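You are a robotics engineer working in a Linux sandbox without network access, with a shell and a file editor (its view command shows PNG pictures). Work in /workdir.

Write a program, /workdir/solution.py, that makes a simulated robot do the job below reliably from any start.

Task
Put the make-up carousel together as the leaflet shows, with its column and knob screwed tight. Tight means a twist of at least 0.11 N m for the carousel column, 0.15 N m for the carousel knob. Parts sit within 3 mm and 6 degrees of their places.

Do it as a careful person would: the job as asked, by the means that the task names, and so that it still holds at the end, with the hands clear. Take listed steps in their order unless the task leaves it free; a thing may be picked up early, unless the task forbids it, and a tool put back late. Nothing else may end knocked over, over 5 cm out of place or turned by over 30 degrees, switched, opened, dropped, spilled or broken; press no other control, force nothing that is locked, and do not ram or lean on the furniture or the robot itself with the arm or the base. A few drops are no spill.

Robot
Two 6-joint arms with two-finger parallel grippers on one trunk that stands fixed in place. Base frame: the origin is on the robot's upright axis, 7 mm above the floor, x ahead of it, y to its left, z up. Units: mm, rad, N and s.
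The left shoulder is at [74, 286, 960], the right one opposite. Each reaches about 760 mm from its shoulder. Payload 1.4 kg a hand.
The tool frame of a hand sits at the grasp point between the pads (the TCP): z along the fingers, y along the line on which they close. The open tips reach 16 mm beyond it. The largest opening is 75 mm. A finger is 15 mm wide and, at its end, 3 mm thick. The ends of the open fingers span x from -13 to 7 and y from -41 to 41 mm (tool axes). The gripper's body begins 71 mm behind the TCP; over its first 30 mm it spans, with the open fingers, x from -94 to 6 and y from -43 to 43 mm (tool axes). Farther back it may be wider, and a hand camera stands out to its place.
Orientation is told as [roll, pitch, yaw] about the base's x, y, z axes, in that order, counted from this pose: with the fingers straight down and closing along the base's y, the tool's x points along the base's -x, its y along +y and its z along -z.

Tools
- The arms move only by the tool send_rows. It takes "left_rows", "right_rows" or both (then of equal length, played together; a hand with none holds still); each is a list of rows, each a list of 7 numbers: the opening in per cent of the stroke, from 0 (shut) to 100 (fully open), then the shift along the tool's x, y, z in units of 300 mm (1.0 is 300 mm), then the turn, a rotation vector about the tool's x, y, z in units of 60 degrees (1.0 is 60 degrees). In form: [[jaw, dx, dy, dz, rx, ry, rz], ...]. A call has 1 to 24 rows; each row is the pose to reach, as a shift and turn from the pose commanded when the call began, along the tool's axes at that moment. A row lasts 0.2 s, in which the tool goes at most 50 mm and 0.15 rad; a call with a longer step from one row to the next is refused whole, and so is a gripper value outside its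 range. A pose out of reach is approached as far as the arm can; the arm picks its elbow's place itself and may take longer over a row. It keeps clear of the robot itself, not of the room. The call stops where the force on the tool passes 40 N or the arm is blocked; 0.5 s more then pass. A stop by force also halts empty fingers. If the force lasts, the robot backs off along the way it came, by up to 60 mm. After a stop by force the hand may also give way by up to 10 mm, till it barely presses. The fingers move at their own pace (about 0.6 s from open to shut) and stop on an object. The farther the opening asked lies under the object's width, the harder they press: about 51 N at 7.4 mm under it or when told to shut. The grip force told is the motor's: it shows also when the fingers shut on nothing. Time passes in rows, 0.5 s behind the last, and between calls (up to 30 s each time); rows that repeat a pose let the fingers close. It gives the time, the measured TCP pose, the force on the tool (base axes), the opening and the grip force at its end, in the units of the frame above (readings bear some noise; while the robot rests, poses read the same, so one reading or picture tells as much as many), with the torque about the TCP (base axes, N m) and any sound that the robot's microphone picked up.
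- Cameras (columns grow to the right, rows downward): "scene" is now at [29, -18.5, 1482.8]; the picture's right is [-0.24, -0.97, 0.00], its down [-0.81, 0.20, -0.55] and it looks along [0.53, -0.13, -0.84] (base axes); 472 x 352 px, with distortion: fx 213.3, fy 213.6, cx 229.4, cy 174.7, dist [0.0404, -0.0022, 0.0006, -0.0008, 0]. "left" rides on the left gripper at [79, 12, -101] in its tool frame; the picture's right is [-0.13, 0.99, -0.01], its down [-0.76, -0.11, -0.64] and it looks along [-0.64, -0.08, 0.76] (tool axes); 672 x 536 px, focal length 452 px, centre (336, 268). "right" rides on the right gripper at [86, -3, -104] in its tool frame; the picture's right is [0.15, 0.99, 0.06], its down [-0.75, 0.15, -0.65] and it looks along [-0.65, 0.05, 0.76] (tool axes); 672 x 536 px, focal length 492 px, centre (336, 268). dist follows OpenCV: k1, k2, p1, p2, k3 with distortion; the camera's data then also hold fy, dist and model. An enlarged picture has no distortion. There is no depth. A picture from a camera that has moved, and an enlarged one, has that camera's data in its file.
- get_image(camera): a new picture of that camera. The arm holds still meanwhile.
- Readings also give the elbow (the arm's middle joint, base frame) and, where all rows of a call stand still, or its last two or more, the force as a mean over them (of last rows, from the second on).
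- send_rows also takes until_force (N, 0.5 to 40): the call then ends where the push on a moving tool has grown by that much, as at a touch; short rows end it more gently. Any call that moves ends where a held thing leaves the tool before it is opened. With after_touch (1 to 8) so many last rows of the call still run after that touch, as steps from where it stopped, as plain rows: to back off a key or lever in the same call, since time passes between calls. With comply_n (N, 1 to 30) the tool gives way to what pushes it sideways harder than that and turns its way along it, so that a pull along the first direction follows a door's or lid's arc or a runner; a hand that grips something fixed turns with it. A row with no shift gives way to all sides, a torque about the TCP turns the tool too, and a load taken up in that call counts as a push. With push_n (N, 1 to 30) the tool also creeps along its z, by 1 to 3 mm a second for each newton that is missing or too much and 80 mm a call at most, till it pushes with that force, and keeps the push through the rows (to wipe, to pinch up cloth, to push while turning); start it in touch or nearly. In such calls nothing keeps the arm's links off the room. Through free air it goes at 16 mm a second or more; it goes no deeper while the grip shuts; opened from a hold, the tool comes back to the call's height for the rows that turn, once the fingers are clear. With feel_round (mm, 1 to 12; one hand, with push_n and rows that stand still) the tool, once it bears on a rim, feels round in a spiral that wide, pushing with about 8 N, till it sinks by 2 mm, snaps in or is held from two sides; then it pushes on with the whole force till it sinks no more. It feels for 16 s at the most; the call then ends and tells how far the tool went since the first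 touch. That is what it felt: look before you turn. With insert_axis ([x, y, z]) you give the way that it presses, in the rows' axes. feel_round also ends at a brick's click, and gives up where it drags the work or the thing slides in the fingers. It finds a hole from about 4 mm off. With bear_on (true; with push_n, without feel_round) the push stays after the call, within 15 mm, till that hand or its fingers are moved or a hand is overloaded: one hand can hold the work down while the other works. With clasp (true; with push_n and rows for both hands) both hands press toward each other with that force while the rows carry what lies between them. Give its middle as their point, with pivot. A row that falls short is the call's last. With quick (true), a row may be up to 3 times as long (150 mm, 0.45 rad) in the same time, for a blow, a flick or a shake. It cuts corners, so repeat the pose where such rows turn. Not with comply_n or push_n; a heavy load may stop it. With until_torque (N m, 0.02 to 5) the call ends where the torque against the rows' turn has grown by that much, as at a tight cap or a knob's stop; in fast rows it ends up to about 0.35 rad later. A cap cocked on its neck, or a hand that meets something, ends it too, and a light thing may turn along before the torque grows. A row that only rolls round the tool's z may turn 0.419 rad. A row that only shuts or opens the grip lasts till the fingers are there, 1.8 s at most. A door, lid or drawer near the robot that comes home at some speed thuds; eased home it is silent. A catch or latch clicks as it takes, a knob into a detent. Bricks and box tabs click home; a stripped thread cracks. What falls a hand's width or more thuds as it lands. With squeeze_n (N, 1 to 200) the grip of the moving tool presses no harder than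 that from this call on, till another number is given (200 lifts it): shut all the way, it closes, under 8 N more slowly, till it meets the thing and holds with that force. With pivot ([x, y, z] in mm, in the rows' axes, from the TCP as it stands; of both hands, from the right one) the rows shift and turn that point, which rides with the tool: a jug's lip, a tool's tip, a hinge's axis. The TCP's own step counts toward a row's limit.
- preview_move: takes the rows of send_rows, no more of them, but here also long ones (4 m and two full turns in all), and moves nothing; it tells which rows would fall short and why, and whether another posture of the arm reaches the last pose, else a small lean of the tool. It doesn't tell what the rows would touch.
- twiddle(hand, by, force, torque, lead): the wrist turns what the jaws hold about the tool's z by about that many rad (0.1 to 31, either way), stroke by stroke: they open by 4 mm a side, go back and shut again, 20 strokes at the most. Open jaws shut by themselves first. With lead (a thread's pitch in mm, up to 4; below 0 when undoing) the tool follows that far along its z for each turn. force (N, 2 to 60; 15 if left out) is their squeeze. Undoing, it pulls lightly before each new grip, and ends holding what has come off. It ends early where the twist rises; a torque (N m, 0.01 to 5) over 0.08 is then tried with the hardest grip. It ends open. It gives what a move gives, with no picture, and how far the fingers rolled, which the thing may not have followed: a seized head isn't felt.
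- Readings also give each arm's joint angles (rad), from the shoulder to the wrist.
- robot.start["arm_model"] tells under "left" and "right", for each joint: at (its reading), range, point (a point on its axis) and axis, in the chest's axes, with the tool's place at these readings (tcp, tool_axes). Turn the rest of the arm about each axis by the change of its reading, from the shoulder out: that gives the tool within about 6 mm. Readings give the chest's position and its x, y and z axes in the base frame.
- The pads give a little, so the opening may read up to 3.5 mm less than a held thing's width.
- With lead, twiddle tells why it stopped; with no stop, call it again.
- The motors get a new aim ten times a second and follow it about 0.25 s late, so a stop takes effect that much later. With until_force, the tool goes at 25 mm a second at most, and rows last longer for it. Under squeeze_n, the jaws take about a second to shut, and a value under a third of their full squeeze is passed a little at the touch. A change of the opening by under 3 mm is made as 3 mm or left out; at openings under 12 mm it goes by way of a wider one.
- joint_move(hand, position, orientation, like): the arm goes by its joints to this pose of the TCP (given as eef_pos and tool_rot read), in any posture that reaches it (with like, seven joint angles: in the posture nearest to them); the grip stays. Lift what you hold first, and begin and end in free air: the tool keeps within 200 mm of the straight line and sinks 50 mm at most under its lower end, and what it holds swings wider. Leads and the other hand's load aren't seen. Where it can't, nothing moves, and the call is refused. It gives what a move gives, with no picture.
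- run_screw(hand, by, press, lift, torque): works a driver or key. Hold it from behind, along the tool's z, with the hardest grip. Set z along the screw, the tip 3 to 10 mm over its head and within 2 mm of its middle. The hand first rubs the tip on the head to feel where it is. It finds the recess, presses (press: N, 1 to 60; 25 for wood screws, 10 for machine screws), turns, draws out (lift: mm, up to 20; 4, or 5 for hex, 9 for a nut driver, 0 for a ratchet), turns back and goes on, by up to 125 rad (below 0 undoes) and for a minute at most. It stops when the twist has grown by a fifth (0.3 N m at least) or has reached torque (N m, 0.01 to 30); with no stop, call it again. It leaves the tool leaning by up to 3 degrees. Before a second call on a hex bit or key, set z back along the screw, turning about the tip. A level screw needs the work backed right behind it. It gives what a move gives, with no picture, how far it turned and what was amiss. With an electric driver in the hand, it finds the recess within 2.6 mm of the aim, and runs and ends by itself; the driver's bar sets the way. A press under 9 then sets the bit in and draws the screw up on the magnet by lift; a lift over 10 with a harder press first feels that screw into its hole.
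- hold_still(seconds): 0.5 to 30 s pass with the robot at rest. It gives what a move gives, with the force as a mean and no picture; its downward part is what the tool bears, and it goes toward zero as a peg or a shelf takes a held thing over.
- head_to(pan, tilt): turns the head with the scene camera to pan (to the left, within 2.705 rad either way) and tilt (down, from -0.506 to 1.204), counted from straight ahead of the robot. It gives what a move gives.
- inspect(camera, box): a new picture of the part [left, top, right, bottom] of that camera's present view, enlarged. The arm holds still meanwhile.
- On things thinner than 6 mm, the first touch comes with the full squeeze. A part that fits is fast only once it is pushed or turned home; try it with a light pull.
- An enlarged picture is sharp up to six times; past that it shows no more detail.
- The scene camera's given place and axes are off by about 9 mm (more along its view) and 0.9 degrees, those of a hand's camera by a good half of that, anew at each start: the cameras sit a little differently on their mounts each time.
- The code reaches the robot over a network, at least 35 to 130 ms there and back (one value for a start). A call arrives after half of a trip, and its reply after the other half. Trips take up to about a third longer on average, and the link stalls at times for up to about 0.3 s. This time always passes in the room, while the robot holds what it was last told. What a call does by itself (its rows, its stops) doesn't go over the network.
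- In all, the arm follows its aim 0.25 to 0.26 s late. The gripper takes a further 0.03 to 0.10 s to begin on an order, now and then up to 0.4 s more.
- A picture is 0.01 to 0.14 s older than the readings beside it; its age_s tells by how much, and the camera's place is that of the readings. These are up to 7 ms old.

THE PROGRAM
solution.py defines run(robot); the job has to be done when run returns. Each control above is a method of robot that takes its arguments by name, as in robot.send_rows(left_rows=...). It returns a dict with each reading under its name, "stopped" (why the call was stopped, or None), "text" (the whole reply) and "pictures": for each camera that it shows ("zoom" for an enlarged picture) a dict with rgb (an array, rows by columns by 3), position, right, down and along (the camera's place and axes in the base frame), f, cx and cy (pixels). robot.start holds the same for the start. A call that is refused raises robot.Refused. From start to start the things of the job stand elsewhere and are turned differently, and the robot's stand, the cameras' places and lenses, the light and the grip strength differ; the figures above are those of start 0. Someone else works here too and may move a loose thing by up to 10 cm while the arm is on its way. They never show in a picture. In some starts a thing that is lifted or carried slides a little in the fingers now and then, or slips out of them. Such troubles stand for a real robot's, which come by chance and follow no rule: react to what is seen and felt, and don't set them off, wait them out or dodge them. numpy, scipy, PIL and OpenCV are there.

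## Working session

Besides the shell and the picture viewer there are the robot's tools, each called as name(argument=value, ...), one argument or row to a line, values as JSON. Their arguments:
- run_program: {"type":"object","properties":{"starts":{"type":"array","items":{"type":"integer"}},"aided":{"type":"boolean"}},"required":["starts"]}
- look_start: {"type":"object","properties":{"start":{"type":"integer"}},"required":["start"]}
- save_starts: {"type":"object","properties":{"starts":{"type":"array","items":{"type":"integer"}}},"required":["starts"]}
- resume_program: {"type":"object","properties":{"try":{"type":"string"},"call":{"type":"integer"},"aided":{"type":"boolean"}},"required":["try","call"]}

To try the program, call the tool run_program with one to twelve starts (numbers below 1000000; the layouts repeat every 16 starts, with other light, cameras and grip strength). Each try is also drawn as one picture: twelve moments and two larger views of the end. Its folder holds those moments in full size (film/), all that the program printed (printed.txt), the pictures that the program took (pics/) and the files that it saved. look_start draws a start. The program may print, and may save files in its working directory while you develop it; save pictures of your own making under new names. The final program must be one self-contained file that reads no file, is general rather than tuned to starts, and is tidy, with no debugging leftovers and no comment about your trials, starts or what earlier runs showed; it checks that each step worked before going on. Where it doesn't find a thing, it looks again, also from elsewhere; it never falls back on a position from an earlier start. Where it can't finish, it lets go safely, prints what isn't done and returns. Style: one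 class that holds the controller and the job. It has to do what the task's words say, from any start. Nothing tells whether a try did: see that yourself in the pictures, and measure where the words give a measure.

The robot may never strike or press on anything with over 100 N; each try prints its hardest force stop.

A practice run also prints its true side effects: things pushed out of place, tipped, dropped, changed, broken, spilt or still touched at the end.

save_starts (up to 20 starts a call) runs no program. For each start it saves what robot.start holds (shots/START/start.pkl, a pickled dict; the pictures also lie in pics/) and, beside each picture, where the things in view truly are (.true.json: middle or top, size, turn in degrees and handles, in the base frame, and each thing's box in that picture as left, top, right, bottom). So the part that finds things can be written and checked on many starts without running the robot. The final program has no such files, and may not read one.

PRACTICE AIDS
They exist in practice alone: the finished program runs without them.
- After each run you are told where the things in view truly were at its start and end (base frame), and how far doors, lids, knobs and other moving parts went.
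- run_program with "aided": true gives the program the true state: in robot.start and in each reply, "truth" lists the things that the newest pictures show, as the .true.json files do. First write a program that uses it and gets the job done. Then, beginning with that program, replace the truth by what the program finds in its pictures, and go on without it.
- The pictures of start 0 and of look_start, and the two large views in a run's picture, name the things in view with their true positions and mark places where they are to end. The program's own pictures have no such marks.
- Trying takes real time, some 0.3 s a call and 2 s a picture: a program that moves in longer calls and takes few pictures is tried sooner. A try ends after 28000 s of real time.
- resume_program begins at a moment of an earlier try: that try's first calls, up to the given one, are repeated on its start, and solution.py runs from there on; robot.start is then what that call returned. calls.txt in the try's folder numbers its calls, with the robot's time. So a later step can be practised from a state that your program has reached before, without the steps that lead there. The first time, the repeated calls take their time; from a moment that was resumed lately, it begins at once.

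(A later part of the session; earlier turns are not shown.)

```bash
cd /workdir && cat src/e_handling.py
```

```text
    # ------------------------------------------------------------ getting to know the scene

    def loose(self):
        return [part for part in self.known() if not (part.arm or part.fitted or part is self.holder)]

    def survey(self):
        """Clear the view of the table, check the loose parts and search for lost ones."""
        for arm in self.arms:
            self.park(arm)
        view = self.overview = self.table_view()
        self.look(view)
        self.find_carousel(view)
        self.forget_missing(view)
        self.map_table(view)
        self.find_all(view)
        self.map_table(view)

    def viewpoints(self, arm, point, distance=250):
        """The hand poses, in free air, from which its camera looks at a point."""
        yaw, tilt, roll = np.multiply(grid(range(0, 360, 15), range(-45, 20, 15), (-25, 0, 25)), DEG)
        poses = (shift(*point) @ turn("z", yaw) @ turn("x", roll) @ TOOL_DOWN @ turn("y", -tilt)
                 @ shift(*-arm.mount[:3] @ (0, 0, distance, 1)))
        return poses[np.isfinite(self.approach_costs(arm, poses, STROKE, away=-40 * ABOVE))]

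    def calibrate(self, arm):
        """Learn an arm's errors from pictures of its fingers, and of the parts in many postures."""
        points = sorted((self.middle(part) for part in self.known() if part.kind != "divider"),
                        key=lambda point: length(point[:2] - arm.base[:2, 3]))
        poses = np.vstack([self.viewpoints(arm, point, 280) for point in points[:5]])
        elbows = self.joints_at(arm, poses)[:, 2]
        poses = poses[elbows >= min(np.median(elbows), 0.9)]
        joints = self.joints_at(arm, poses) * (2, 1, 1, 1, 1.5, 0.7)
        novelty = 9 - length(joints - joints.mean(0))
        for opening in (STROKE * share for share in (0.15, 0.5, 1, 1, 1, 1)):
            chosen = novelty.argmax()
            novelty = np.minimum(novelty, length(joints - joints[chosen]))
            changed, arm.jaw = arm.jaw != opening, opening
            self.travel(arm, poses[chosen])
            view = self.hand_view(arm)
            if changed:
                self.observe_fingers(view)
            self.look(view)
        self.park(arm)

    def reach_to(self, points):
        """How far points lie from each arm's upright axis."""
        return np.array([length(points[..., :2] - arm.base[:2, 3]) for arm in self.arms])

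    def nearest_arm(self, part):
        return self.arms[self.reach_to(self.middle(part)).argmin()]

    def room_beside(self, part, points):
        """How far spots on the table lie from a part."""
        middle = self.middle(part)
        if self.where(part)[2, 2] > 0.7 and len(part.shape.tubes):
            return length(points[:, :2] - middle[:2]) - part.shape.radius * self.scale
        return self.distance(part, points * (1, 1, 0) + middle * UP)

    def choose_spot(self):
        """Choose where to build: on the table, near both arms, with few parts in the way."""
        x, y = grid(np.arange(370, 600, 8), np.arange(-240, 200, 8))
        spots = np.c_[x, y, 0 * x]
        radius = self.lower.shape.radius * self.scale
        reach = self.reach_to(spots)
        cost = (reach[1] + 0.6 * reach[0] + 2 * np.maximum(reach.max(0) - 560, 0)
                + 30 * np.maximum(radius - 12 - on_map(self.table_room, spots), 0)
                + 30 * np.maximum(radius + 15 - on_map(self.free_room, spots), 0))
        for part in self.known():
            if part is not self.foot:
                overlap = np.maximum(radius + 15 - self.room_beside(part, spots), 0)
                cost += 30 * overlap if part.kind in ("holder", "divider") else 25 * (overlap > 0)
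        return spots[cost.argmin()]

    def room_for(self, part, spots, ignored=(), standing=False):
        """How much bare table would be left round a part at each of the spots."""
        room = np.min([on_map(self.table_room, spots), on_map(self.free_room, spots),
                       ball_gaps(np.c_[spots[:, :2], 0 * spots[:, :2]], self.reserved)]
                      + [self.room_beside(other, spots) for other in self.known()
                         if other not in (part, *ignored)], 0)
        return room - max(part.shape.radius, part.shape.height / (4 if standing else 2)) * self.scale

    def free_spots(self, part, standing=False):
        """A few bare spots that a part fits on: handy for either arm, and for both."""
        x, y = grid(np.arange(320, 700, 10), np.arange(-500, 500, 10))
        spots = np.c_[x, y, 0 * x]
        room = self.room_for(part, spots, (), standing)
        cost = 2 * np.maximum(50 - room, 0) + 100 * np.maximum(12 - room, 0)
        reach = abs(self.reach_to(spots) - 400)
        return spots[[(cost + way).argmin() for way in (*reach, reach.max(0))]]

    # ------------------------------------------------------------ handling

    def resting_places(self, part):
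        """Poses in which a part can be left on the table for a while."""
        places = shift(*self.free_spots(part).T)
        if part.shape.colour == "gold" or (part.kind == "cup" and self.where(part)[2, 2] < 0.7):
            lying = places[:, None] @ self.rest_poses(part, TOPPLED if part.kind == "cup" else USUAL)[::4]
            places = np.r_[places, shift(*self.free_spots(part, True).T), lying.reshape(-1, 4, 4)]
        return places

    def grips_here(self, part):
        """The grips of the first style that gets at a part where it is, and their costs."""
        for rank, style in enumerate(STYLES[part.kind]):
            grips = self.grips(part, style)
            costs = self.grip_costs(part, self.where(part)[None], grips)[:, 0] + 8 * rank
            if np.isfinite(costs.min()):
                break
        return grips, costs

    def take(self, part, goals):
        """Get hold of a part so that it can be set at one of the goals.

        A part out of reach is dragged nearer. Where no grip serves both ends, the
        part is first set down on the table in a handier way; a divider, which
        wouldn't stand there, is passed to the other hand.
        """
        for _ in range(9):
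            if not part.arm:
                self.fetch(part, goals)
            elif np.isfinite(self.placings(part, goals)[1].min()):
                return
            elif part.kind == "divider":
                self.hand_over(part, goals)
            else:
                self.set_down(part, self.resting_places(part))
        raise RuntimeError(f"no grip brings the {part.kind} to its place")

    def fetch(self, part, goals):
        """Pick a part up for one of the goals, or else move it so that this can be done."""
        if part.doubted:
            self.examine(part)
        grips, here = self.grips_here(part)
        if np.isinf(here.min()):
            return self.make_way(part)
        onward = there = self.grip_costs(part, goals, grips).min((1, 3))
        if part.kind == "divider":
            return self.pick(part, grips, here + np.minimum(there, 9)[..., None])
        rests = self.resting_places(part)
        between = self.grip_costs(part, rests, grips).min(3)
        for _ in range(3):
            ahead = (between + onward[:, None]).min((0, 2)) + REGRASP_COST
            onward = np.minimum(there, (between + ahead[:, None]).min(1))
        costs = (between + here.min(2)[:, None]).min((0, 2)) + ahead
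        if (here.min(2) + there).min() < costs.min():
            return self.pick(part, grips, here + there[..., None])
        if np.isinf(costs.min()):
            return self.tow(part)
        self.pick(part, grips, here + between[:, costs.argmin(), :, None])
        return self.set_down(part, rests[ahead < ahead[costs.argmin()] + 0.5])

    def make_way(self, part):
        """Set aside what crowds a part that the hands don't get at; or else tow the part."""
        ground = np.r_[self.middle(part), 55][None]
        crowd = self.standing_in(ground, part)
        if crowd and all(np.isfinite(self.grips_here(other)[1].min()) for other in crowd):
            self.clear_ground(ground, part)
        else:
            self.tow(part)

    def views_of(self, part, arm):
        """Views of a part: from the head, then from a hand's camera on ever new sides."""
        yield self.head_view(self.middle(part))
        poses = self.viewpoints(arm, self.middle(part))
        eyes, novelty = (poses @ arm.mount)[:, :3, 3], np.inf
        for _ in range(min(3, len(poses))):
            novelty = np.minimum(novelty, length(eyes - (self.hand(arm) @ arm.mount)[:3, 3]))
            arm.jaw = STROKE
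            self.travel(arm, poses[(novelty + eyes[:, 2]).argmax()])
            yield self.hand_view(arm)
        self.park(arm)
        yield self.head_view(self.middle(part))

    def examine(self, part):
        """Look from several sides at a part whose pose is in doubt; it may even lie on a foreign thing."""
        arm = self.nearest_arm(part)
        self.park(self.other(arm))
        if part.kind != "divider" and self.doubts(part):
            self.loosen(part, (15, 15, 12, 0.08, 0.08, 0.05))
        seen = []
        for view in self.views_of(part, arm):
            self.look(view)
            seen.append(part.seen)
            if part.seen and part.kind == "divider":
                self.observe_top(view, part)
        part.marked, part.doubted = True, False
        if seen.count(True) <= seen.count(False) + 2 * (part.way == PROPPED):
            self.distrust(part)
            raise RuntimeError(f"the {part.kind} isn't as it seemed")

    def distrust(self, part):
        """Give up the place of a part that may have been mistaken, and search anew."""
        self.mistakes.append((part.kind, self.middle(part)))
        self.lose(part)
        self.search(part.kind)

    def towing_holds(self, part, step):
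        """Where the fingertips can drag, push or roll a part: point, opening, cost and their own step."""
        middle, pose, way = self.middle(part), self.where(part), unit(step)
        frame = pose @ turn("z", np.arctan2(step[1], step[0]) - heading(pose))
        rear = ((middle - apply(pose, np.vstack(part.shape.pieces) * self.scale)) @ way).max()
        yield np.r_[middle[:2], max(0.7 * middle[2], 9)] - (rear + 14) * way, 0, 5, step
        for *point, opening in TOWS.get(part.kind, ()):
            yield apply(frame, self.scale * np.array([point]))[0], opening, 0, step
        for z, cost in ROLLS.get(part.kind, ()) if abs(pose[2, 2]) < 0.3 else ():
            top = pose[:3] @ (0, 0, z * self.scale, 1) + part.shape.radius * self.scale * UP
            yield top + 2 * UP - 24 * way, 0, cost, 48 * way - 4 * UP

    def towing_hand(self, part, step, ignored):
        """The best arm, hand pose, opening and stroke for moving a part by a step, if any."""
        middle, axis = self.middle(part), self.where(part)[:3, 2]
        yaw, tilt, roll = np.multiply(grid(range(-40, 41, 10), np.r_[0:30:10, 30:79:2],
                                           range(-105, 106, 15)), DEG)
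        holds, plans = self.towing_holds(part, step), []
        for arm, (point, opening, cost, stroke) in itertools.product(self.arms, holds):
            x, y = middle[:2] - arm.base[:2, 3]
            hands = (shift(*point) @ turn("z", np.arctan2(y, x) + yaw) @ TOOL_DOWN @ turn("y", -tilt)
                     @ turn("z", roll) @ shift(z=-11.5))
            skew = np.arcsin(abs(hands[:, :3, 1] @ axis).clip(0, 1))
            # A lying part that is pinched askew near its end rolls out of the fingers.
            bite = ((part.shape.height / 2 - length(point - middle)) * np.cos(skew)
                    - part.shape.radius * np.sin(skew))
            costs = (self.approach_costs(arm, hands, opening, (self.other(arm), *ignored)) + cost
                     + np.sin(skew) ** 2 + hands[:, 2, 1] ** 2 + (opening > 0) * np.clip(2 - bite / 5, 0, 3))
            good = np.isfinite(costs)
            for share in (0.3, 0.6, 1):
                costs[good] += 0.3 * self.pose_costs(arm, shift(*share * stroke) @ hands[good], opening,
                                                     (self.other(arm), part, *ignored))
            plans.append((costs.min(), arm, hands[costs.argmin()], opening, stroke))
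        best = min(plans, key=lambda plan: plan[0])
        return best[1:] if np.isfinite(best[0]) else None

    def plan_tow(self, part):
        """How to bring a part nearer or into the open: its lane, and what the hand does."""
        middle = self.middle(part)
        steps = (spins(24)[:, None] @ shift([45, 70, 95]))[..., :3, 3].reshape(-1, 3)
        handy = [other for other in self.movable(part) if self.reach_to(self.middle(other)).min() < 570]
        now, cleared = (sum(3 * np.maximum(10 - self.room_for(part, middle + share * steps, ignored), 0)
                            for share in (0.5, 1)) for ignored in ((), handy))
        costs = (np.maximum(self.reach_to(middle + steps).min(0), 450) + np.minimum(now, cleared + 55)
                 + 0.3 * np.maximum(60 - self.room_for(part, middle + steps, handy), 0))
        for k in np.argsort(costs)[:16]:
            lane = np.c_[middle + np.outer((0.5, 1), steps[k]), [part.shape.radius * self.scale + 15] * 2]
            lane = lane[:2 * (now[k] > cleared[k] + 55)]
            plan = self.towing_hand(part, steps[k], self.standing_in(lane, part))
            if plan:
                return lane, *plan
        self.distrust(part)
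        raise RuntimeError(f"the {part.kind} is out of reach")

    def tow(self, part):
        lane, arm, hand, opening, step = self.plan_tow(part)
        grip = inverse(self.where(part)) @ hand
        self.clear_ground(lane, part)
        self.park(self.other(arm))
        self.reach_for(arm, part, grip, opening)
        self.nudge(arm, (step[2] - 8) * UP)
        self.set_jaw(arm, 0, 12)
        self.move(arm, shift(*step[:2]) @ self.hand(arm), 5)
        self.put(part, shift(*step[:2]) @ self.where(part), 2 * NUDGED)
        self.back_off(arm, opening)
        self.survey()
        if part.pose is None:
            raise RuntimeError(f"the {part.kind} was lost from sight")

    def pick(self, part, grips, costs):
        """Pick a part up with the cheapest arm and grip."""
        side, way, spin = np.unravel_index(costs.argmin(), costs.shape)
        arm, style, grip = self.arms[side], grips.style, grips.poses[way, spin]
        square = grips.poses[way, spin - spin % len(style.rolls)]
        self.park(self.other(arm))
        part.doubted = part.kind == "divider" or self.mishaps > 1
        self.reach_for(arm, part, grip, self.opening_for(style))
        if spin % len(style.rolls):
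            self.swing_up(arm, part, grip @ inverse(square))
        self.close_on(arm, part, square, style)
        hand = self.hand(arm)
        for height, pace in ((8, 3), (20, 4), (RISE, 12)):
            self.move(arm, shift(z=height) @ hand, pace)
        self.check_hold(part)
        if part.kind == "divider" and style is not OVER_TOP[0]:
            self.present(part)

    def swing_up(self, arm, part, change):
        """Raise a leaning divider about its far edge, till it is in line with the fingers round it."""
        before = self.middle(part)
        self.put(part, self.where(part) @ change, SLIPPED, arm=arm, frame=self.hand(arm))
        self.set_jaw(arm, 0, 2)
        self.nudge(arm, 2.4 * (before - self.middle(part)))

    def reach_for(self, arm, part, grip, opening, away=RISE * ABOVE):
        """Bring the open fingers round a part, watching it on the way."""
        planned = self.where(part)
        arm.jaw = STROKE
        self.travel(arm, backed_off(planned @ grip, away))
        for share in (0.45, 0):
            self.look(self.hand_view(arm))
            self.confirm(part)
            pose = backed_off(self.where(part) @ grip, share * away)
            if length((self.where(part) - planned)[:3, 3]) > 15 or self.shortfall(arm, pose) > 5:
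                raise RuntimeError(f"the {part.kind} has moved")
            if share:
                self.set_jaw(arm, opening)
            self.move(arm, pose, 10)
            self.settle(arm, pose, 0.8 if part.kind == "divider" else 1.5)
            if length((pose - self.hand(arm))[:3, 3]) > 8 + 10 * share:
                raise RuntimeError(f"the fingers don't get to the {part.kind}")

    def close_on(self, arm, part, grip, style):
        """Shut the fingers on a part, which centres it between them."""
        if style is EDGE_TO_EDGE:
            self.nudge(arm, -7 * UP)
        # Shutting slowly spares the holder a jolt, which would topple the other dividers.
        if part.kind == "divider":
            self.set_jaw(arm, 0, 2)
        self.set_jaw(arm, 0, style.squeeze)
        width = style.width * self.scale
        if not 0.85 * width - 1.6 < arm.opening < 1.1 * width + 3:
            raise RuntimeError(f"the fingers missed the {part.kind}")
        hand, pose = self.hand(arm), self.where(part)
        closing, centre = (pose @ grip)[:3, [1, 3]].T
        across = hand[:3, 1] * (hand[:3, 1] @ (hand[:3, 3] - centre))
        self.put(part, shift(*across) @ swing(closing, hand[:3, 1], centre) @ pose,
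                 (0.7, 0.25, 0.7, 0.015, 0.03, 0.01), arm=arm, frame=hand, kept=(1, 0, 1, 0, 1, 0))
        part.style, part.doubted = style, False

    def still_held(self, part):
        return part.arm.opening > 0.5 * part.style.width - 0.6

    def check_hold(self, part, carrier=None, slip=0.1):
        """See that a part still sits in the fingers, and how; and how it stands to its carrier."""
        if not self.still_held(part):
            raise RuntimeError(f"the {part.kind} slipped out of the fingers")
        self.loosen(part, slip * SLIPPED, self.hand(part.arm))
        self.look(self.hand_view(part.arm))
        part_seen, carrier_seen = part.seen, carrier and carrier.seen
        self.look(self.head_view(self.middle(part)), [part, carrier] if carrier else [part])
        if carrier and carrier.seen is False and not carrier_seen:
            raise RuntimeError(f"the {carrier.kind} isn't where it should be")
        if carrier and {part_seen, part.seen} - {None} == {False} and part.kind != "divider":
            raise RuntimeError(f"the {part.kind} has shifted in the fingers")

    def poses_in_air(self, part, *points):
        """Poses of a part, turned every way, with its middle at one of the points."""
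        turns = np.tile(np.eye(4), (1500, 1, 1))
        turns[:, :3, :3] = Rotation.from_quat(self.random.normal(size=(1500, 4))).as_matrix()
        return (shift(*np.transpose(points))[:, None] @ turns
                @ shift(z=-part.shape.height / 2)).reshape(-1, 4, 4)

    def present(self, part):
        """Turn a held divider's face to the head camera, to see how it sits in the fingers."""
        arm, eye = part.arm, self.locate_camera(self.overview)[0][:3, 3]
        point = np.array([420, 230 * arm.side, 170])
        poses = self.poses_in_air(part, point)
        hands = poses @ inverse(part.pose)
        costs = (self.pose_costs(arm, hands, arm.opening)
                 + 0.5 * length(turn_vector(inverse(self.hand(arm)) @ hands)))
        balls = self.moving_balls(arm, arm.opening)
        for k in np.flatnonzero(np.isfinite(costs)):
            hidden = hidden_by_balls(move_balls(hands[k], balls), apply(poses[k], part.shape.inside), eye)
            costs[k] += 8 * hidden.mean() - 5 * min(abs(poses[k, :3, 1] @ unit(eye - point)), 0.7)
        self.travel(arm, hands[costs.argmin()])
        self.loosen(part, SLIPPED, self.hand(arm))
        view = self.head_view(point)
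        if self.observe(view, part):
            self.observe_top(view, part)

    def plan_hand_over(self, part, goals):
        """Where to hold a divider out, and the grip and style in which the other hand takes it."""
        giver, taker = part.arm, self.other(part.arm)
        holding = move_balls(inverse(part.pose), self.moving_balls(giver, self.opening_for(part.style)))

        def apart(grip, opening):
            return ball_gaps(move_balls(grip, self.moving_balls(taker, opening)), holding).min()

        options, plans = [], []
        for style in (*OVER_TOP[:2], OVER_SIDE):
            grips = self.grips(part, style)
            there = self.grip_costs(part, goals, grips)[int(taker.side < 0)].min((0, 2))
            for way, spin in np.ndindex(grips.poses.shape[:2]):
                grip = grips.poses[way, spin]
                gap = min(apart(grip, self.opening_for(style)),
                          apart(backed_off(grip, RISE * ALONG), STROKE) - ARMS_APART)
                # A grip that doesn't serve the goals should leave the top free for the next.
                if gap > 3:
                    options.append((min(there[way], 9 + grip[2, 3] / 20) + 10 / gap, grip, style))
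        poses = self.poses_in_air(part, (400, 0, 230), (400, -90, 230), (400, 90, 230))
        giving = self.approach_costs(giver, poses @ inverse(part.pose), STROKE, (taker,), RISE * ALONG)
        poses, giving = poses[np.isfinite(giving)], giving[np.isfinite(giving)]
        for cost, grip, style in sorted(options, key=lambda option: option[0])[:30]:
            costs = giving + self.approach_costs(taker, poses @ grip, STROKE, (giver, part), RISE * ALONG)
            if np.isfinite(costs.min()):
                plans.append((cost + costs.min(), poses[costs.argmin()], grip, style))
        if not plans:
            raise RuntimeError("the divider can't be passed to the other hand")
        return min(plans, key=lambda plan: plan[0])[1:]

    def hand_over(self, part, goals):
        giver, taker, opening = part.arm, self.other(part.arm), self.opening_for(part.style)
        pose, grip, style = self.plan_hand_over(part, goals)
        self.travel(giver, pose @ inverse(part.pose))
        self.reach_for(taker, part, grip, self.opening_for(style), RISE * ALONG)
        self.close_on(taker, part, grip, style)
        self.back_off(giver, opening, RISE * ALONG)
        self.park(giver)
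        self.present(part)

    def placings(self, part, goals):
        """All poses that put a held part at one of the goals, and how awkward each is."""
        goals = (goals[:, None] @ part.style.spins).reshape(-1, 4, 4)
        hands = shift(z=3) @ goals @ inverse(part.pose)
        return goals, self.holding_costs(part, goals, hands) + self.approach_costs(
            part.arm, hands, self.opening_for(part.style), away=(RISE - 6) * ABOVE)

    def bring_over(self, part, goals, height):
        """Carry a held part to above the handiest of the goals; gives that goal."""
        goals, costs = self.placings(part, goals)
        if np.isinf(costs.min()):
            raise RuntimeError(f"the {part.kind} can't be put in place as it is held")
        self.travel(part.arm, shift(z=height) @ goals[costs.argmin()] @ inverse(part.pose))
        return goals[costs.argmin()]

    def steer(self, part, pose, tolerance=None, pace=10):
        """Move a held part to a pose; with a tolerance, till its origin is that near."""
        self.move(part.arm, pose @ inverse(part.pose), pace)
        if tolerance:
            self.settle(part.arm, pose @ inverse(part.pose), tolerance, pose[:3, 3])

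    def back_off(self, arm, opening, away=(RISE - 5) * ABOVE):
        """Stop pushing, open the fingers so far and draw them away."""
        self.relax(arm)
        self.set_jaw(arm, opening)
        self.move(arm, backed_off(self.hand(arm), away), 10)

    def let_go(self, part, pose, spreads, parent=None):
        """Take the hand from a part that is to stay at about this pose, and look at it."""
        arm = part.arm
        self.put(part, pose, spreads, parent)
        self.back_off(arm, self.opening_for(part.style))
        self.set_jaw(arm, STROKE)
        self.look(self.hand_view(arm))

    def set_down(self, part, goals):
        """Set a held part on the table, at one of the goals or a little short of it."""
        for _ in range(2):
            if np.isinf(self.placings(part, goals)[1].min()):
                goals = shift(*10 * unit(part.arm.base[:2, 3] - goals[:, :2, 3]).T) @ goals
        goal = self.bring_over(part, goals, RISE)
        self.check_hold(part)
        self.steer(part, shift(z=8) @ goal, 3)
        self.steer(part, shift(z=-8) @ goal, pace=3)
        pose = shift(*(self.where(part) - goal)[:2, 3]) @ goal
        self.let_go(part, pose, (2, 2, 0.1, 0.003, 0.003, 0.03))

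    def set_aside(self, part):
        """Move a part to a bare spot, resting as it does now."""
        pose = shift(*-self.middle(part)[:2]) @ self.where(part)
        turns = spins(8 if pose[2, 2] < 0.7 or part.shape.fold > 1 else 1)
        goals = (shift(*self.free_spots(part).T)[:, None] @ turns @ pose).reshape(-1, 4, 4)
        self.take(part, goals)
        self.set_down(part, goals)

    def shut_in(self, part):
        """Whether the hands would hardly get at a loose part once the upper tier is on."""
        before = self.snapshot()
        for other in (self.column, self.upper):
            self.put(other, self.where(self.lower) @ self.scaled(PLACES[other.kind].seats[0]), np.zeros(6))
        costs = self.grips_here(part)[1]
        self.revert(before)
        return costs.min()

    def movable(self, but=None):
        """The parts that may be set aside when they are in the way."""
        return [part for part in self.loose() if part.kind != "divider" and part is not but]

    def standing_in(self, balls, but=None):
        """The movable parts that stand in or under some balls."""
        return [part for part in self.movable(but)
                if len(balls) and (self.room_beside(part, balls[:, :3]) < balls[:, 3]).any()]

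    def clear_ground(self, balls, but=None):
        """Set aside what stands in or under some balls."""
        for part in self.standing_in(balls, but):
            self.reserved = np.r_[self.reserved[:1], balls * (1, 1, 0, 1)]
            self.set_aside(part)
        self.reserved = self.reserved[:1]
```

```bash
cd /workdir && cat src/f_job.py
```

```text
    # ------------------------------------------------------------ fitting

    def place_foot(self):
        """Set the foot where both arms can work on it."""
        self.next_part("foot")
        spot = self.choose_spot()
        self.reserved = np.r_[spot, self.lower.shape.radius * self.scale + 10][None]
        self.clear_ground(self.reserved, self.foot)
        goals = shift(*spot)[None]
        self.take(self.foot, goals)
        self.set_down(self.foot, goals)
        self.confirm(self.foot)
        self.put(self.foot, shift(*self.foot.pose[:3, 3]), np.zeros(6), kept=(1, 1, 1, 1, 1, 0))
        self.foot.fitted = True

    def risk(self, part):
        """How likely it is that taking a part upsets others: through the holder, or at once."""
        if part.kind != "divider":
            return 0
        foot = apply(self.where(part), self.scale * segment_edge((-35, 0, 9), (35, 0, 9))[:, :3])
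        play = 0 if self.holder.pose is None else self.distance(self.holder, foot).min()
        return min(self.grips_here(part)[1].min(), 40) - np.clip(play, -2, 6) + 10 * part.doubted

    def next_part(self, kind):
        """A part of a kind that is still to be fitted; it is searched for if need be."""
        for search in (self.survey, lambda: self.search(kind), None):
            parts = [part for part in self.known() if part.kind == kind and not part.fitted]
            if parts:
                begun = [part for part in parts if part.arm or part.parent]
                return begun[0] if begun else min(
                    parts, key=lambda part: self.risk(part) + self.mishaps ** 3 * self.random.random())
            if search:
                search()
        raise RuntimeError(f"a {kind} is nowhere to be seen")

    def free_seats(self, kind):
        seats = self.scaled(PLACES[kind].seats)
        for part in self.of_kind(kind):
            if part.fitted:
                seats = seats[length((seats - part.seat)[:, :3, 3]) > 10]
        return seats

    def carrier_for(self, part):
        return self.of_kind(PLACES[part.kind].on)[0]

    def seat_of(self, part):
        """Where a part is to sit, in the world."""
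        return self.where(self.carrier_for(part)) @ part.seat

    def offset(self, part):
        """A part's pose, counted from its seat."""
        return inverse(self.seat_of(part)) @ self.where(part)

    def lower_to(self, part, height, lean=None):
        """Lower a held part gently to a height over its seat; False if it sticks before.

        With a lean, it is kept in line with a spot that far from the seat's middle.
        """
        def offset():
            return (self.where(part) - self.seat_of(part))[:3, 3]

        aim = offset()[2]
        while offset()[2] > height:
            if aim < offset()[2] - 9:
                return False
            step = np.clip(offset()[2] - height, 2.5, 2.5 if lean is not None else 8)
            aside = (0, 0) if lean is None else np.clip(0.6 * (lean - offset())[:2], -1.2, 1.2)
            self.nudge(part.arm, np.r_[aside, -step])
            aim -= step
        return True

    def on_stud(self, part):
        """Look whether a held part has come down round its stud, and hasn't swung aside in the fingers."""
        self.relax(part.arm)
        self.check_hold(part, self.lower, slip=1)
        offset = shift(z=-PLACES[part.kind].thread) @ self.offset(part)
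        return length(offset[:3, 3]) < 5 and offset[2, 2] > np.cos(8 * DEG)

    def insert(self, part):
        """Lower a held part from above into its seat; where it sticks, lift it and give False."""
        arm, place = part.arm, PLACES[part.kind]
        mouth, plate = place.mouth * self.scale, part.kind == "divider"
        # A divider comes down clear of the hub, then finds its slot by leaning on it.
        outward = unit(self.where(self.carrier_for(part))[:3, :2] @ part.seat[:2, 3]) * plate
        for spare, tolerance in ((13, 1.5), (5, 0.8)):
            self.check_hold(part, self.carrier_for(part))
            self.steer(part, shift(*2 * outward + (mouth + spare) * UP) @ self.seat_of(part), tolerance)
        if plate:
            self.nudge(arm, -2.5 * outward)
        self.lower_to(part, mouth + 0.5, -outward)
        # Circling would only spin the tier under a divider.
        for radius in (0,) if plate else (0, 3, 6):
            if radius:
                self.nudge(arm, 7 * UP)
                self.wiggle(arm, radius)
            if self.lower_to(part, mouth - 6):
                self.lower_to(part, place.thread + 2.5)
            *aside, height = self.offset(part)[:3, 3]
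            if height < place.thread + 3 or np.hypot(*aside) > (3.5 if place.thread else 8):
                break
        self.loosen(self.foot, 0.5 * NUDGED)
        if self.offset(part)[2, 3] < place.thread + 4 and (not place.thread or self.on_stud(part)):
            return True
        self.steer(part, shift(z=mouth + 15 - self.offset(part)[2, 3]) @ self.where(part), pace=5)
        self.loosen(part, 0.5 * SLIPPED, self.hand(arm))
        return False

    def lay_on(self, kind):
        """Bring the next part of a kind to its seat, or to the start of its thread."""
        part, place = self.next_part(kind), PLACES[kind]
        carrier, seats = self.carrier_for(part), self.free_seats(kind)
        for _ in range(3):
            self.take(part, self.where(carrier) @ seats)
            arm, frame = part.arm, self.where(carrier)
            part.seat = inverse(frame) @ self.bring_over(part, frame @ seats, place.mouth * self.scale + 28)
            if self.insert(part) or self.insert(part):
                break
            if kind == "divider":
                self.present(part)
        else:
            raise RuntimeError(f"the {kind} doesn't go into its seat")
        self.let_go(part, shift(z=place.thread) @ self.seat_of(part), (1, 1, 3, 0.04, 0.04, 0.04), carrier)
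        self.check_seat(part, arm, place.thread)

    def confirm(self, part):
        """Make sure that a part was seen where it is thought to be."""
        missed = part.seen is False and part in self.movable()
        part.doubted |= missed
        if not part.seen:
            self.look(self.head_view(self.middle(part)), [part])
        if part.seen is False or (missed and not part.seen and self.mishaps < ATTEMPTS / 2):
            raise RuntimeError(f"the {part.kind} isn't where it should be")

    def sits(self, part, thread):
        """Whether a part is in its seat, or on the start of its thread above it."""
        offset = shift(z=-thread) @ self.offset(part)
        angles = turn_vector(offset @ turn("z", -heading(offset) * (part.shape.fold == 1)))
        # A part that is down on a pin is in place, though it hides what it has pushed along.
        weights = (1, 1, 1) if part.kind in COUNTS else (0.2, 0.2, 1)
        return length(offset[:3, 3] * weights) < 2.5 + thread / 3 and length(angles) < 5 * DEG

    def check_seat(self, part, arm, thread=0):
        """Look till a part is seen to sit right, and take it as fitted from then on."""
        part.fitted, views = False, self.views_of(part, arm)
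        while not (part.seen and self.sits(part, thread)):
            view = next(views, None)
            if view is None:
                raise RuntimeError(f"the {part.kind} doesn't sit right")
            self.loosen(self.foot, 0.5 * NUDGED)
            self.loosen(part, (1, 1, 2, 0.03, 0.03, 0.03))
            self.look(view)
        spin = turn("z", heading(self.offset(part)) * (part.shape.fold > 2))
        if part is self.lower:
            self.foot.pose = shift(*(self.where(part) - self.seat_of(part))[:2, 3]) @ self.foot.pose
        self.put(part, shift(z=thread) @ self.seat_of(part) @ spin,
                 (0.3, 0.3, 0.4 + thread / 3, 0.005, 0.005, 0.01), part.parent,
                 kept=(0, 0, 0, 0, 0, part.shape.fold > 2))
        part.fitted = True

    # ------------------------------------------------------------ screwing

    def screwing_grips(self, arm, part, ignored=()):
        """Rings of grips on a part's top, in clockwise order; and which the arm has room for."""
        style = part.style
        hands = style.hands[style.hands[:, 2, 2] < -0.6]
        grips = spins(48)[::-1] @ self.scaled(style.contacts[-1]) @ hands[:, None]
        poses = shift(z=[[[0]], [[-8]]]) @ self.where(part) @ grips
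        free = np.isfinite(self.pose_costs(arm, poses, self.opening_for(style), (part, *ignored)))
        free &= joint_room(self.joints_at(arm, poses)) > 1.5 * JOINT_SPARE
        free &= joint_room(self.joints_at(arm, backed_off(poses, 45 * ABOVE))) > 0
        return grips, free.all(0)

    def tier_grips(self, tier):
        """Grips on a fitted tier: on the upper one's rim, or on the lower one's dividers from outside."""
        if tier is self.upper:
            return self.grips(tier, tier.style).poses.reshape(-1, 4, 4)
        spin, depth, tilt = grid((0, np.pi), (10, 22), np.r_[-55:-30:5, 45:80:5] * DEG)
        return (self.scaled(SLOTS[:, None] @ shift(depth, 0, 38)) @ turn("z", spin) @ TOOL_DOWN
                @ turn("y", -tilt) @ shift(1.5, 0, -10)).reshape(-1, 4, 4)

    def plan_brace(self, arm, part):
        """The grip on the lower tier that leaves an arm most room, and if loose parts block it."""
        helper, braces = self.other(arm), self.tier_grips(self.lower)
        grips, good = self.screwing_grips(arm, part, (helper,))
        swept = self.balls_at(arm, self.where(part) @ grips[good], STROKE)
        poses = self.where(self.lower) @ braces
        now, cleared = (self.approach_costs(helper, poses, PINCH, (arm, *ignored), RISE * BEHIND)
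                        for ignored in ((), self.movable()))
        costs = np.minimum(now, cleared + 3)
        for k in np.flatnonzero(np.isfinite(costs)):
            free = good.copy()
            free[good] = ball_gaps(swept, self.balls_at(helper, poses[k], 3)).min(-1) > ARMS_APART + 5
            costs[k] += 40 / (len(best_stroke(grips, free)) + 1)
        if np.isinf(costs.min()):
            raise RuntimeError("there is no room to hold the carousel")
        return braces[costs.argmin()], np.isinf(now[costs.argmin()])

    def brace(self, arm, part):
        """Have the other hand hold the lower tier while an arm screws a part."""
        helper = self.other(arm)
        grip, blocked = self.plan_brace(arm, part)
        if blocked:
            hand = self.where(self.lower) @ grip
            balls = np.vstack([self.balls_at(helper, backed_off(hand, share * RISE * BEHIND), STROKE)
                               for share in (0, 0.5, 1)])
            self.clear_ground(balls[balls[:, 2] - balls[:, 3] < 75] + (0, 0, 0, 5))
            self.park(arm)
        self.reach_for(helper, self.lower, grip, PINCH, RISE * BEHIND)
        self.set_jaw(helper, 0, 45)
        if helper.opening < 0.8:
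            raise RuntimeError("the fingers missed the divider")

    def sweep(self, arm, poses, **options):
        """Take the hand through poses, pressing down a little and losing its sideways lag."""
        lag = (arm.aim - arm.read)[:3, 3]
        self.play(arm, [shift(*lag[:2] * fade, -4) @ self.reading_for(arm, pose)
                        for pose, fade in zip(poses, np.linspace(1, 0, len(poses)))], **options)

    def run_down(self, arm, part):
        """Turn a part stroke by stroke; True once it withstands the twist.

        A stroke starts with a firm grip, which tightens a part that is down. It goes
        on with a light one, which slips where the part meets its seat.
        """
        grips = best_stroke(*self.screwing_grips(arm, part))
        if len(grips) < 7:
            raise RuntimeError(f"there is no room to turn the {part.kind}")
        opening = self.opening_for(part.style)
        self.reach_for(arm, part, grips[0], opening, 45 * ABOVE)
        for turns in np.arange(0, MOST_TURNS, (len(grips) - 1) / 48):
            height = max(PLACES[part.kind].thread - PITCH * turns, 0)
            poses = shift(z=height - self.offset(part)[2, 3]) @ self.where(part) @ grips
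            self.settle(arm, poses[0], 1.5)
            self.set_jaw(arm, 0)
            if arm.opening < 0.7 * part.style.width:
                raise RuntimeError(f"the fingers missed the {part.kind}")
            for step in range(1, 6):
                self.sweep(arm, poses[[step, step]])
                twist = self.reply[arm.name + "_wrist_torque"][2]
                if twist < SNUG and step > 1:
                    break
                if twist > TIGHT or step == 5:
                    return True
            self.sweep(arm, poses[step:], squeeze_n=10)
            self.relax(arm)
            self.set_jaw(arm, opening)
            reached = length(turn_vector(inverse(poses) @ self.hand(arm))).argmin()
            self.sweep(arm, poses[reached::-1])
        return False

    def misalignment(self, tier):
        """Look how far a tier is turned from its heading, give or take sixths of a turn."""
        view = self.head_view(self.middle(tier))
        self.observe_turn(view, tier)
        self.look(view)
        if tier is self.lower:
            return wrap(heading(self.where(tier)) - SIDEWAYS, 60 * DEG)
        angle = heading(self.offset(tier))
        tier.seat = tier.seat @ turn("z", angle - wrap(angle, 60 * DEG))
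        return wrap(angle, 60 * DEG)

    def align(self, tier, arms, tolerance):
        """Swing a tier round its axis to its heading, with one of the arms."""
        grips = self.tier_grips(tier)
        for _ in range(3):
            for arm in arms:
                self.park(arm)
            turns = turn("z", -self.misalignment(tier) * np.arange(3) / 2)
            if abs(heading(turns[-1])) < tolerance:
                return
            hands = self.where(tier) @ turns[::2, None] @ grips
            costs = np.sum([lean_costs(hands) + self.approach_costs(arm, hands, PINCH, (), RISE * BEHIND)
                            for arm in arms], 1)
            if np.isinf(costs.min()):
                return
            side, way = np.unravel_index(costs.argmin(), costs.shape)
            arm, grip = arms[side], grips[way]
            self.reach_for(arm, tier, grip, PINCH, RISE * BEHIND)
            self.set_jaw(arm, 0, 10)
            for pose in self.where(tier) @ turns[1:]:
                self.move(arm, pose @ grip, 4)
            self.settle(arm, pose @ grip, 1.5)
            self.put(tier, pose, (0.3, 0.3, 0.3, 0.005, 0.005, 0.05), tier.parent)
            self.loosen(self.foot, 0.5 * NUDGED)
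            self.back_off(arm, PINCH, RISE * BEHIND)
        self.park(arm)

    def screw(self, kind):
        """Screw a part tight, while the other hand keeps the carousel from turning along."""
        part = self.of_kind(kind)[0]
        arm = self.nearest_arm(part)
        arm, helper = (arm, self.other(arm)) if self.mishaps % 4 < 2 else (self.other(arm), arm)
        if part.seen is False:
            self.check_seat(part, arm, PLACES[kind].thread / 2)
        self.align(self.lower, self.arms, 4.5 * DEG)
        self.brace(arm, part)
        if part is self.knob:
            self.align(self.upper, [arm], 3.5 * DEG)
        tight = self.run_down(arm, part)
        self.loosen(self.foot, 0.5 * NUDGED)
        self.back_off(arm, self.opening_for(part.style))
        self.back_off(helper, PINCH, RISE * BEHIND)
        self.park(helper)
        if not tight:
            raise RuntimeError(f"the {kind} doesn't get tight")
        self.put(part, self.seat_of(part), (0.5, 0.5, 3, 0.02, 0.02, 0), part.parent)
        self.set_jaw(arm, STROKE)
        self.look(self.hand_view(arm))
        self.check_seat(part, arm)
        part.tight = True
        self.survey()

    # ------------------------------------------------------------ the whole job

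    def search(self, kind):
        """Look down with the hands' cameras till a loose part of a kind shows, first behind the others."""
        eye = self.locate_camera(self.overview)[0][:3, 3]
        rays = [self.middle(part) - eye for part in self.known()]
        spots = [*(eye - ray * eye[2] / ray[2] for ray in rays),
                 *((x, y, 0) for y in (-520, -320, -90, 90, 320) for x in (420, 600))]
        for spot in np.array(spaced(shift(*np.transpose(spots)), 90, 20))[:, :3, 3]:
            if any(part.kind == kind for part in self.loose()):
                return
            arm = self.arms[self.reach_to(spot).argmin()]
            poses = self.viewpoints(arm, spot, 350)
            if len(poses):
                self.park(self.other(arm))
                arm.jaw = STROKE
                slants = (poses @ arm.mount)[:, 2, 2] + 0.02 * self.mishaps * self.random.random(len(poses))
                self.travel(arm, poses[slants.argmin()])
                view = self.hand_view(arm)
                self.look(view)
                self.find_all(view)

    def prepare(self):
        """Find the parts, and learn the errors of the arms and cameras on them."""
        self.note(self.robot.head_to(pan=0, tilt=0.97))
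        self.survey()
        if len(self.known()) < 5:
            raise RuntimeError("the parts are not to be seen")
        for arm in self.arms:
            self.calibrate(arm)
        self.survey()
        self.prepared = True

    def withdraw(self, arm):
        """Open the fingers a little and draw them away from things, the way that has most room."""
        opening = min(arm.opening + 14, STROKE)
        aways = 50 * np.array([ABOVE, BEHIND, (ABOVE + BEHIND) / 2])
        poses = np.array([[backed_off(self.hand(arm), share * away) for share in (0.3, 0.6, 1)]
                          for away in aways])
        gaps = self.gaps(arm, move_balls(poses, self.moving_balls(arm, opening))).min(2)
        self.back_off(arm, opening, aways[np.minimum(gaps, 10).sum(1).argmax()])

    def recover(self):
        """After a mishap: get the hands clear and see anew where everything is."""
        for arm in sorted(self.arms, key=lambda arm: -arm.read[2, 3]):
            part, gap = self.held(arm), self.gaps(arm, self.robot_balls(arm)).min()
            if part:
                self.set_jaw(arm, 0, part.style.squeeze)
                if not self.still_held(part):
                    self.lose(part)
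            if self.held(arm):
                self.move(arm, shift(z=40 * (gap < 60)) @ self.hand(arm))
                if part.kind == "divider":
                    return
                self.set_down(part, self.resting_places(part))
            elif gap < 20:
                self.withdraw(arm)
        self.survey()

    def check_work(self):
        """Make sure that the fitted parts still sit right, and get the hands clear."""
        self.survey()
        for part in [part for part in self.known() if part.parent and part.seen is False]:
            self.check_seat(part, self.nearest_arm(part))
        for arm in self.arms:
            self.park(arm)

    def give_up(self):
        """Leave what the hands hold on the table, and get them clear."""
        self.recover()
        for arm in self.arms:
            if self.held(arm):
                self.set_down(self.held(arm), self.resting_places(self.held(arm)))
            self.park(arm)

    def persist(self, step, *arguments):
        """Carry a step out, starting over after mishaps; False if it doesn't succeed."""
        for self.mishaps in range(ATTEMPTS):
            try:
                if self.mishaps:
                    self.recover()
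                step(*arguments)
                return True
            except (RuntimeError, ValueError, self.robot.Refused) as trouble:
                print(f"Trouble: {trouble}.")
        return False

    def steps_left(self):
        """What is still to be done, in the leaflet's order."""
        steps = [] if self.prepared else [("finding the parts", self.prepare)]
        if not self.foot.fitted:
            steps.append(("placing the foot", self.place_foot))
        for kind, place in PLACES.items():
            for part in self.of_kind(kind):
                if not part.fitted:
                    steps.append((f"fitting the {kind}", self.lay_on, kind))
                if place.thread and not part.tight:
                    steps.append((f"tightening the {kind}", self.screw, kind))
        return steps

    def run(self):
        for _ in range(MOST_STEPS):
            if not self.steps_left():
                self.persist(self.check_work)
            if not (self.steps_left() and self.persist(*self.steps_left()[0][1:])):
                break
        left = ", ".join(step[0] for step in self.steps_left())
        if left:
            self.persist(self.give_up)
        print(f"Not done: {left}." if left else "The carousel is built.")


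def run(robot):
    CarouselJob(robot).run()
```

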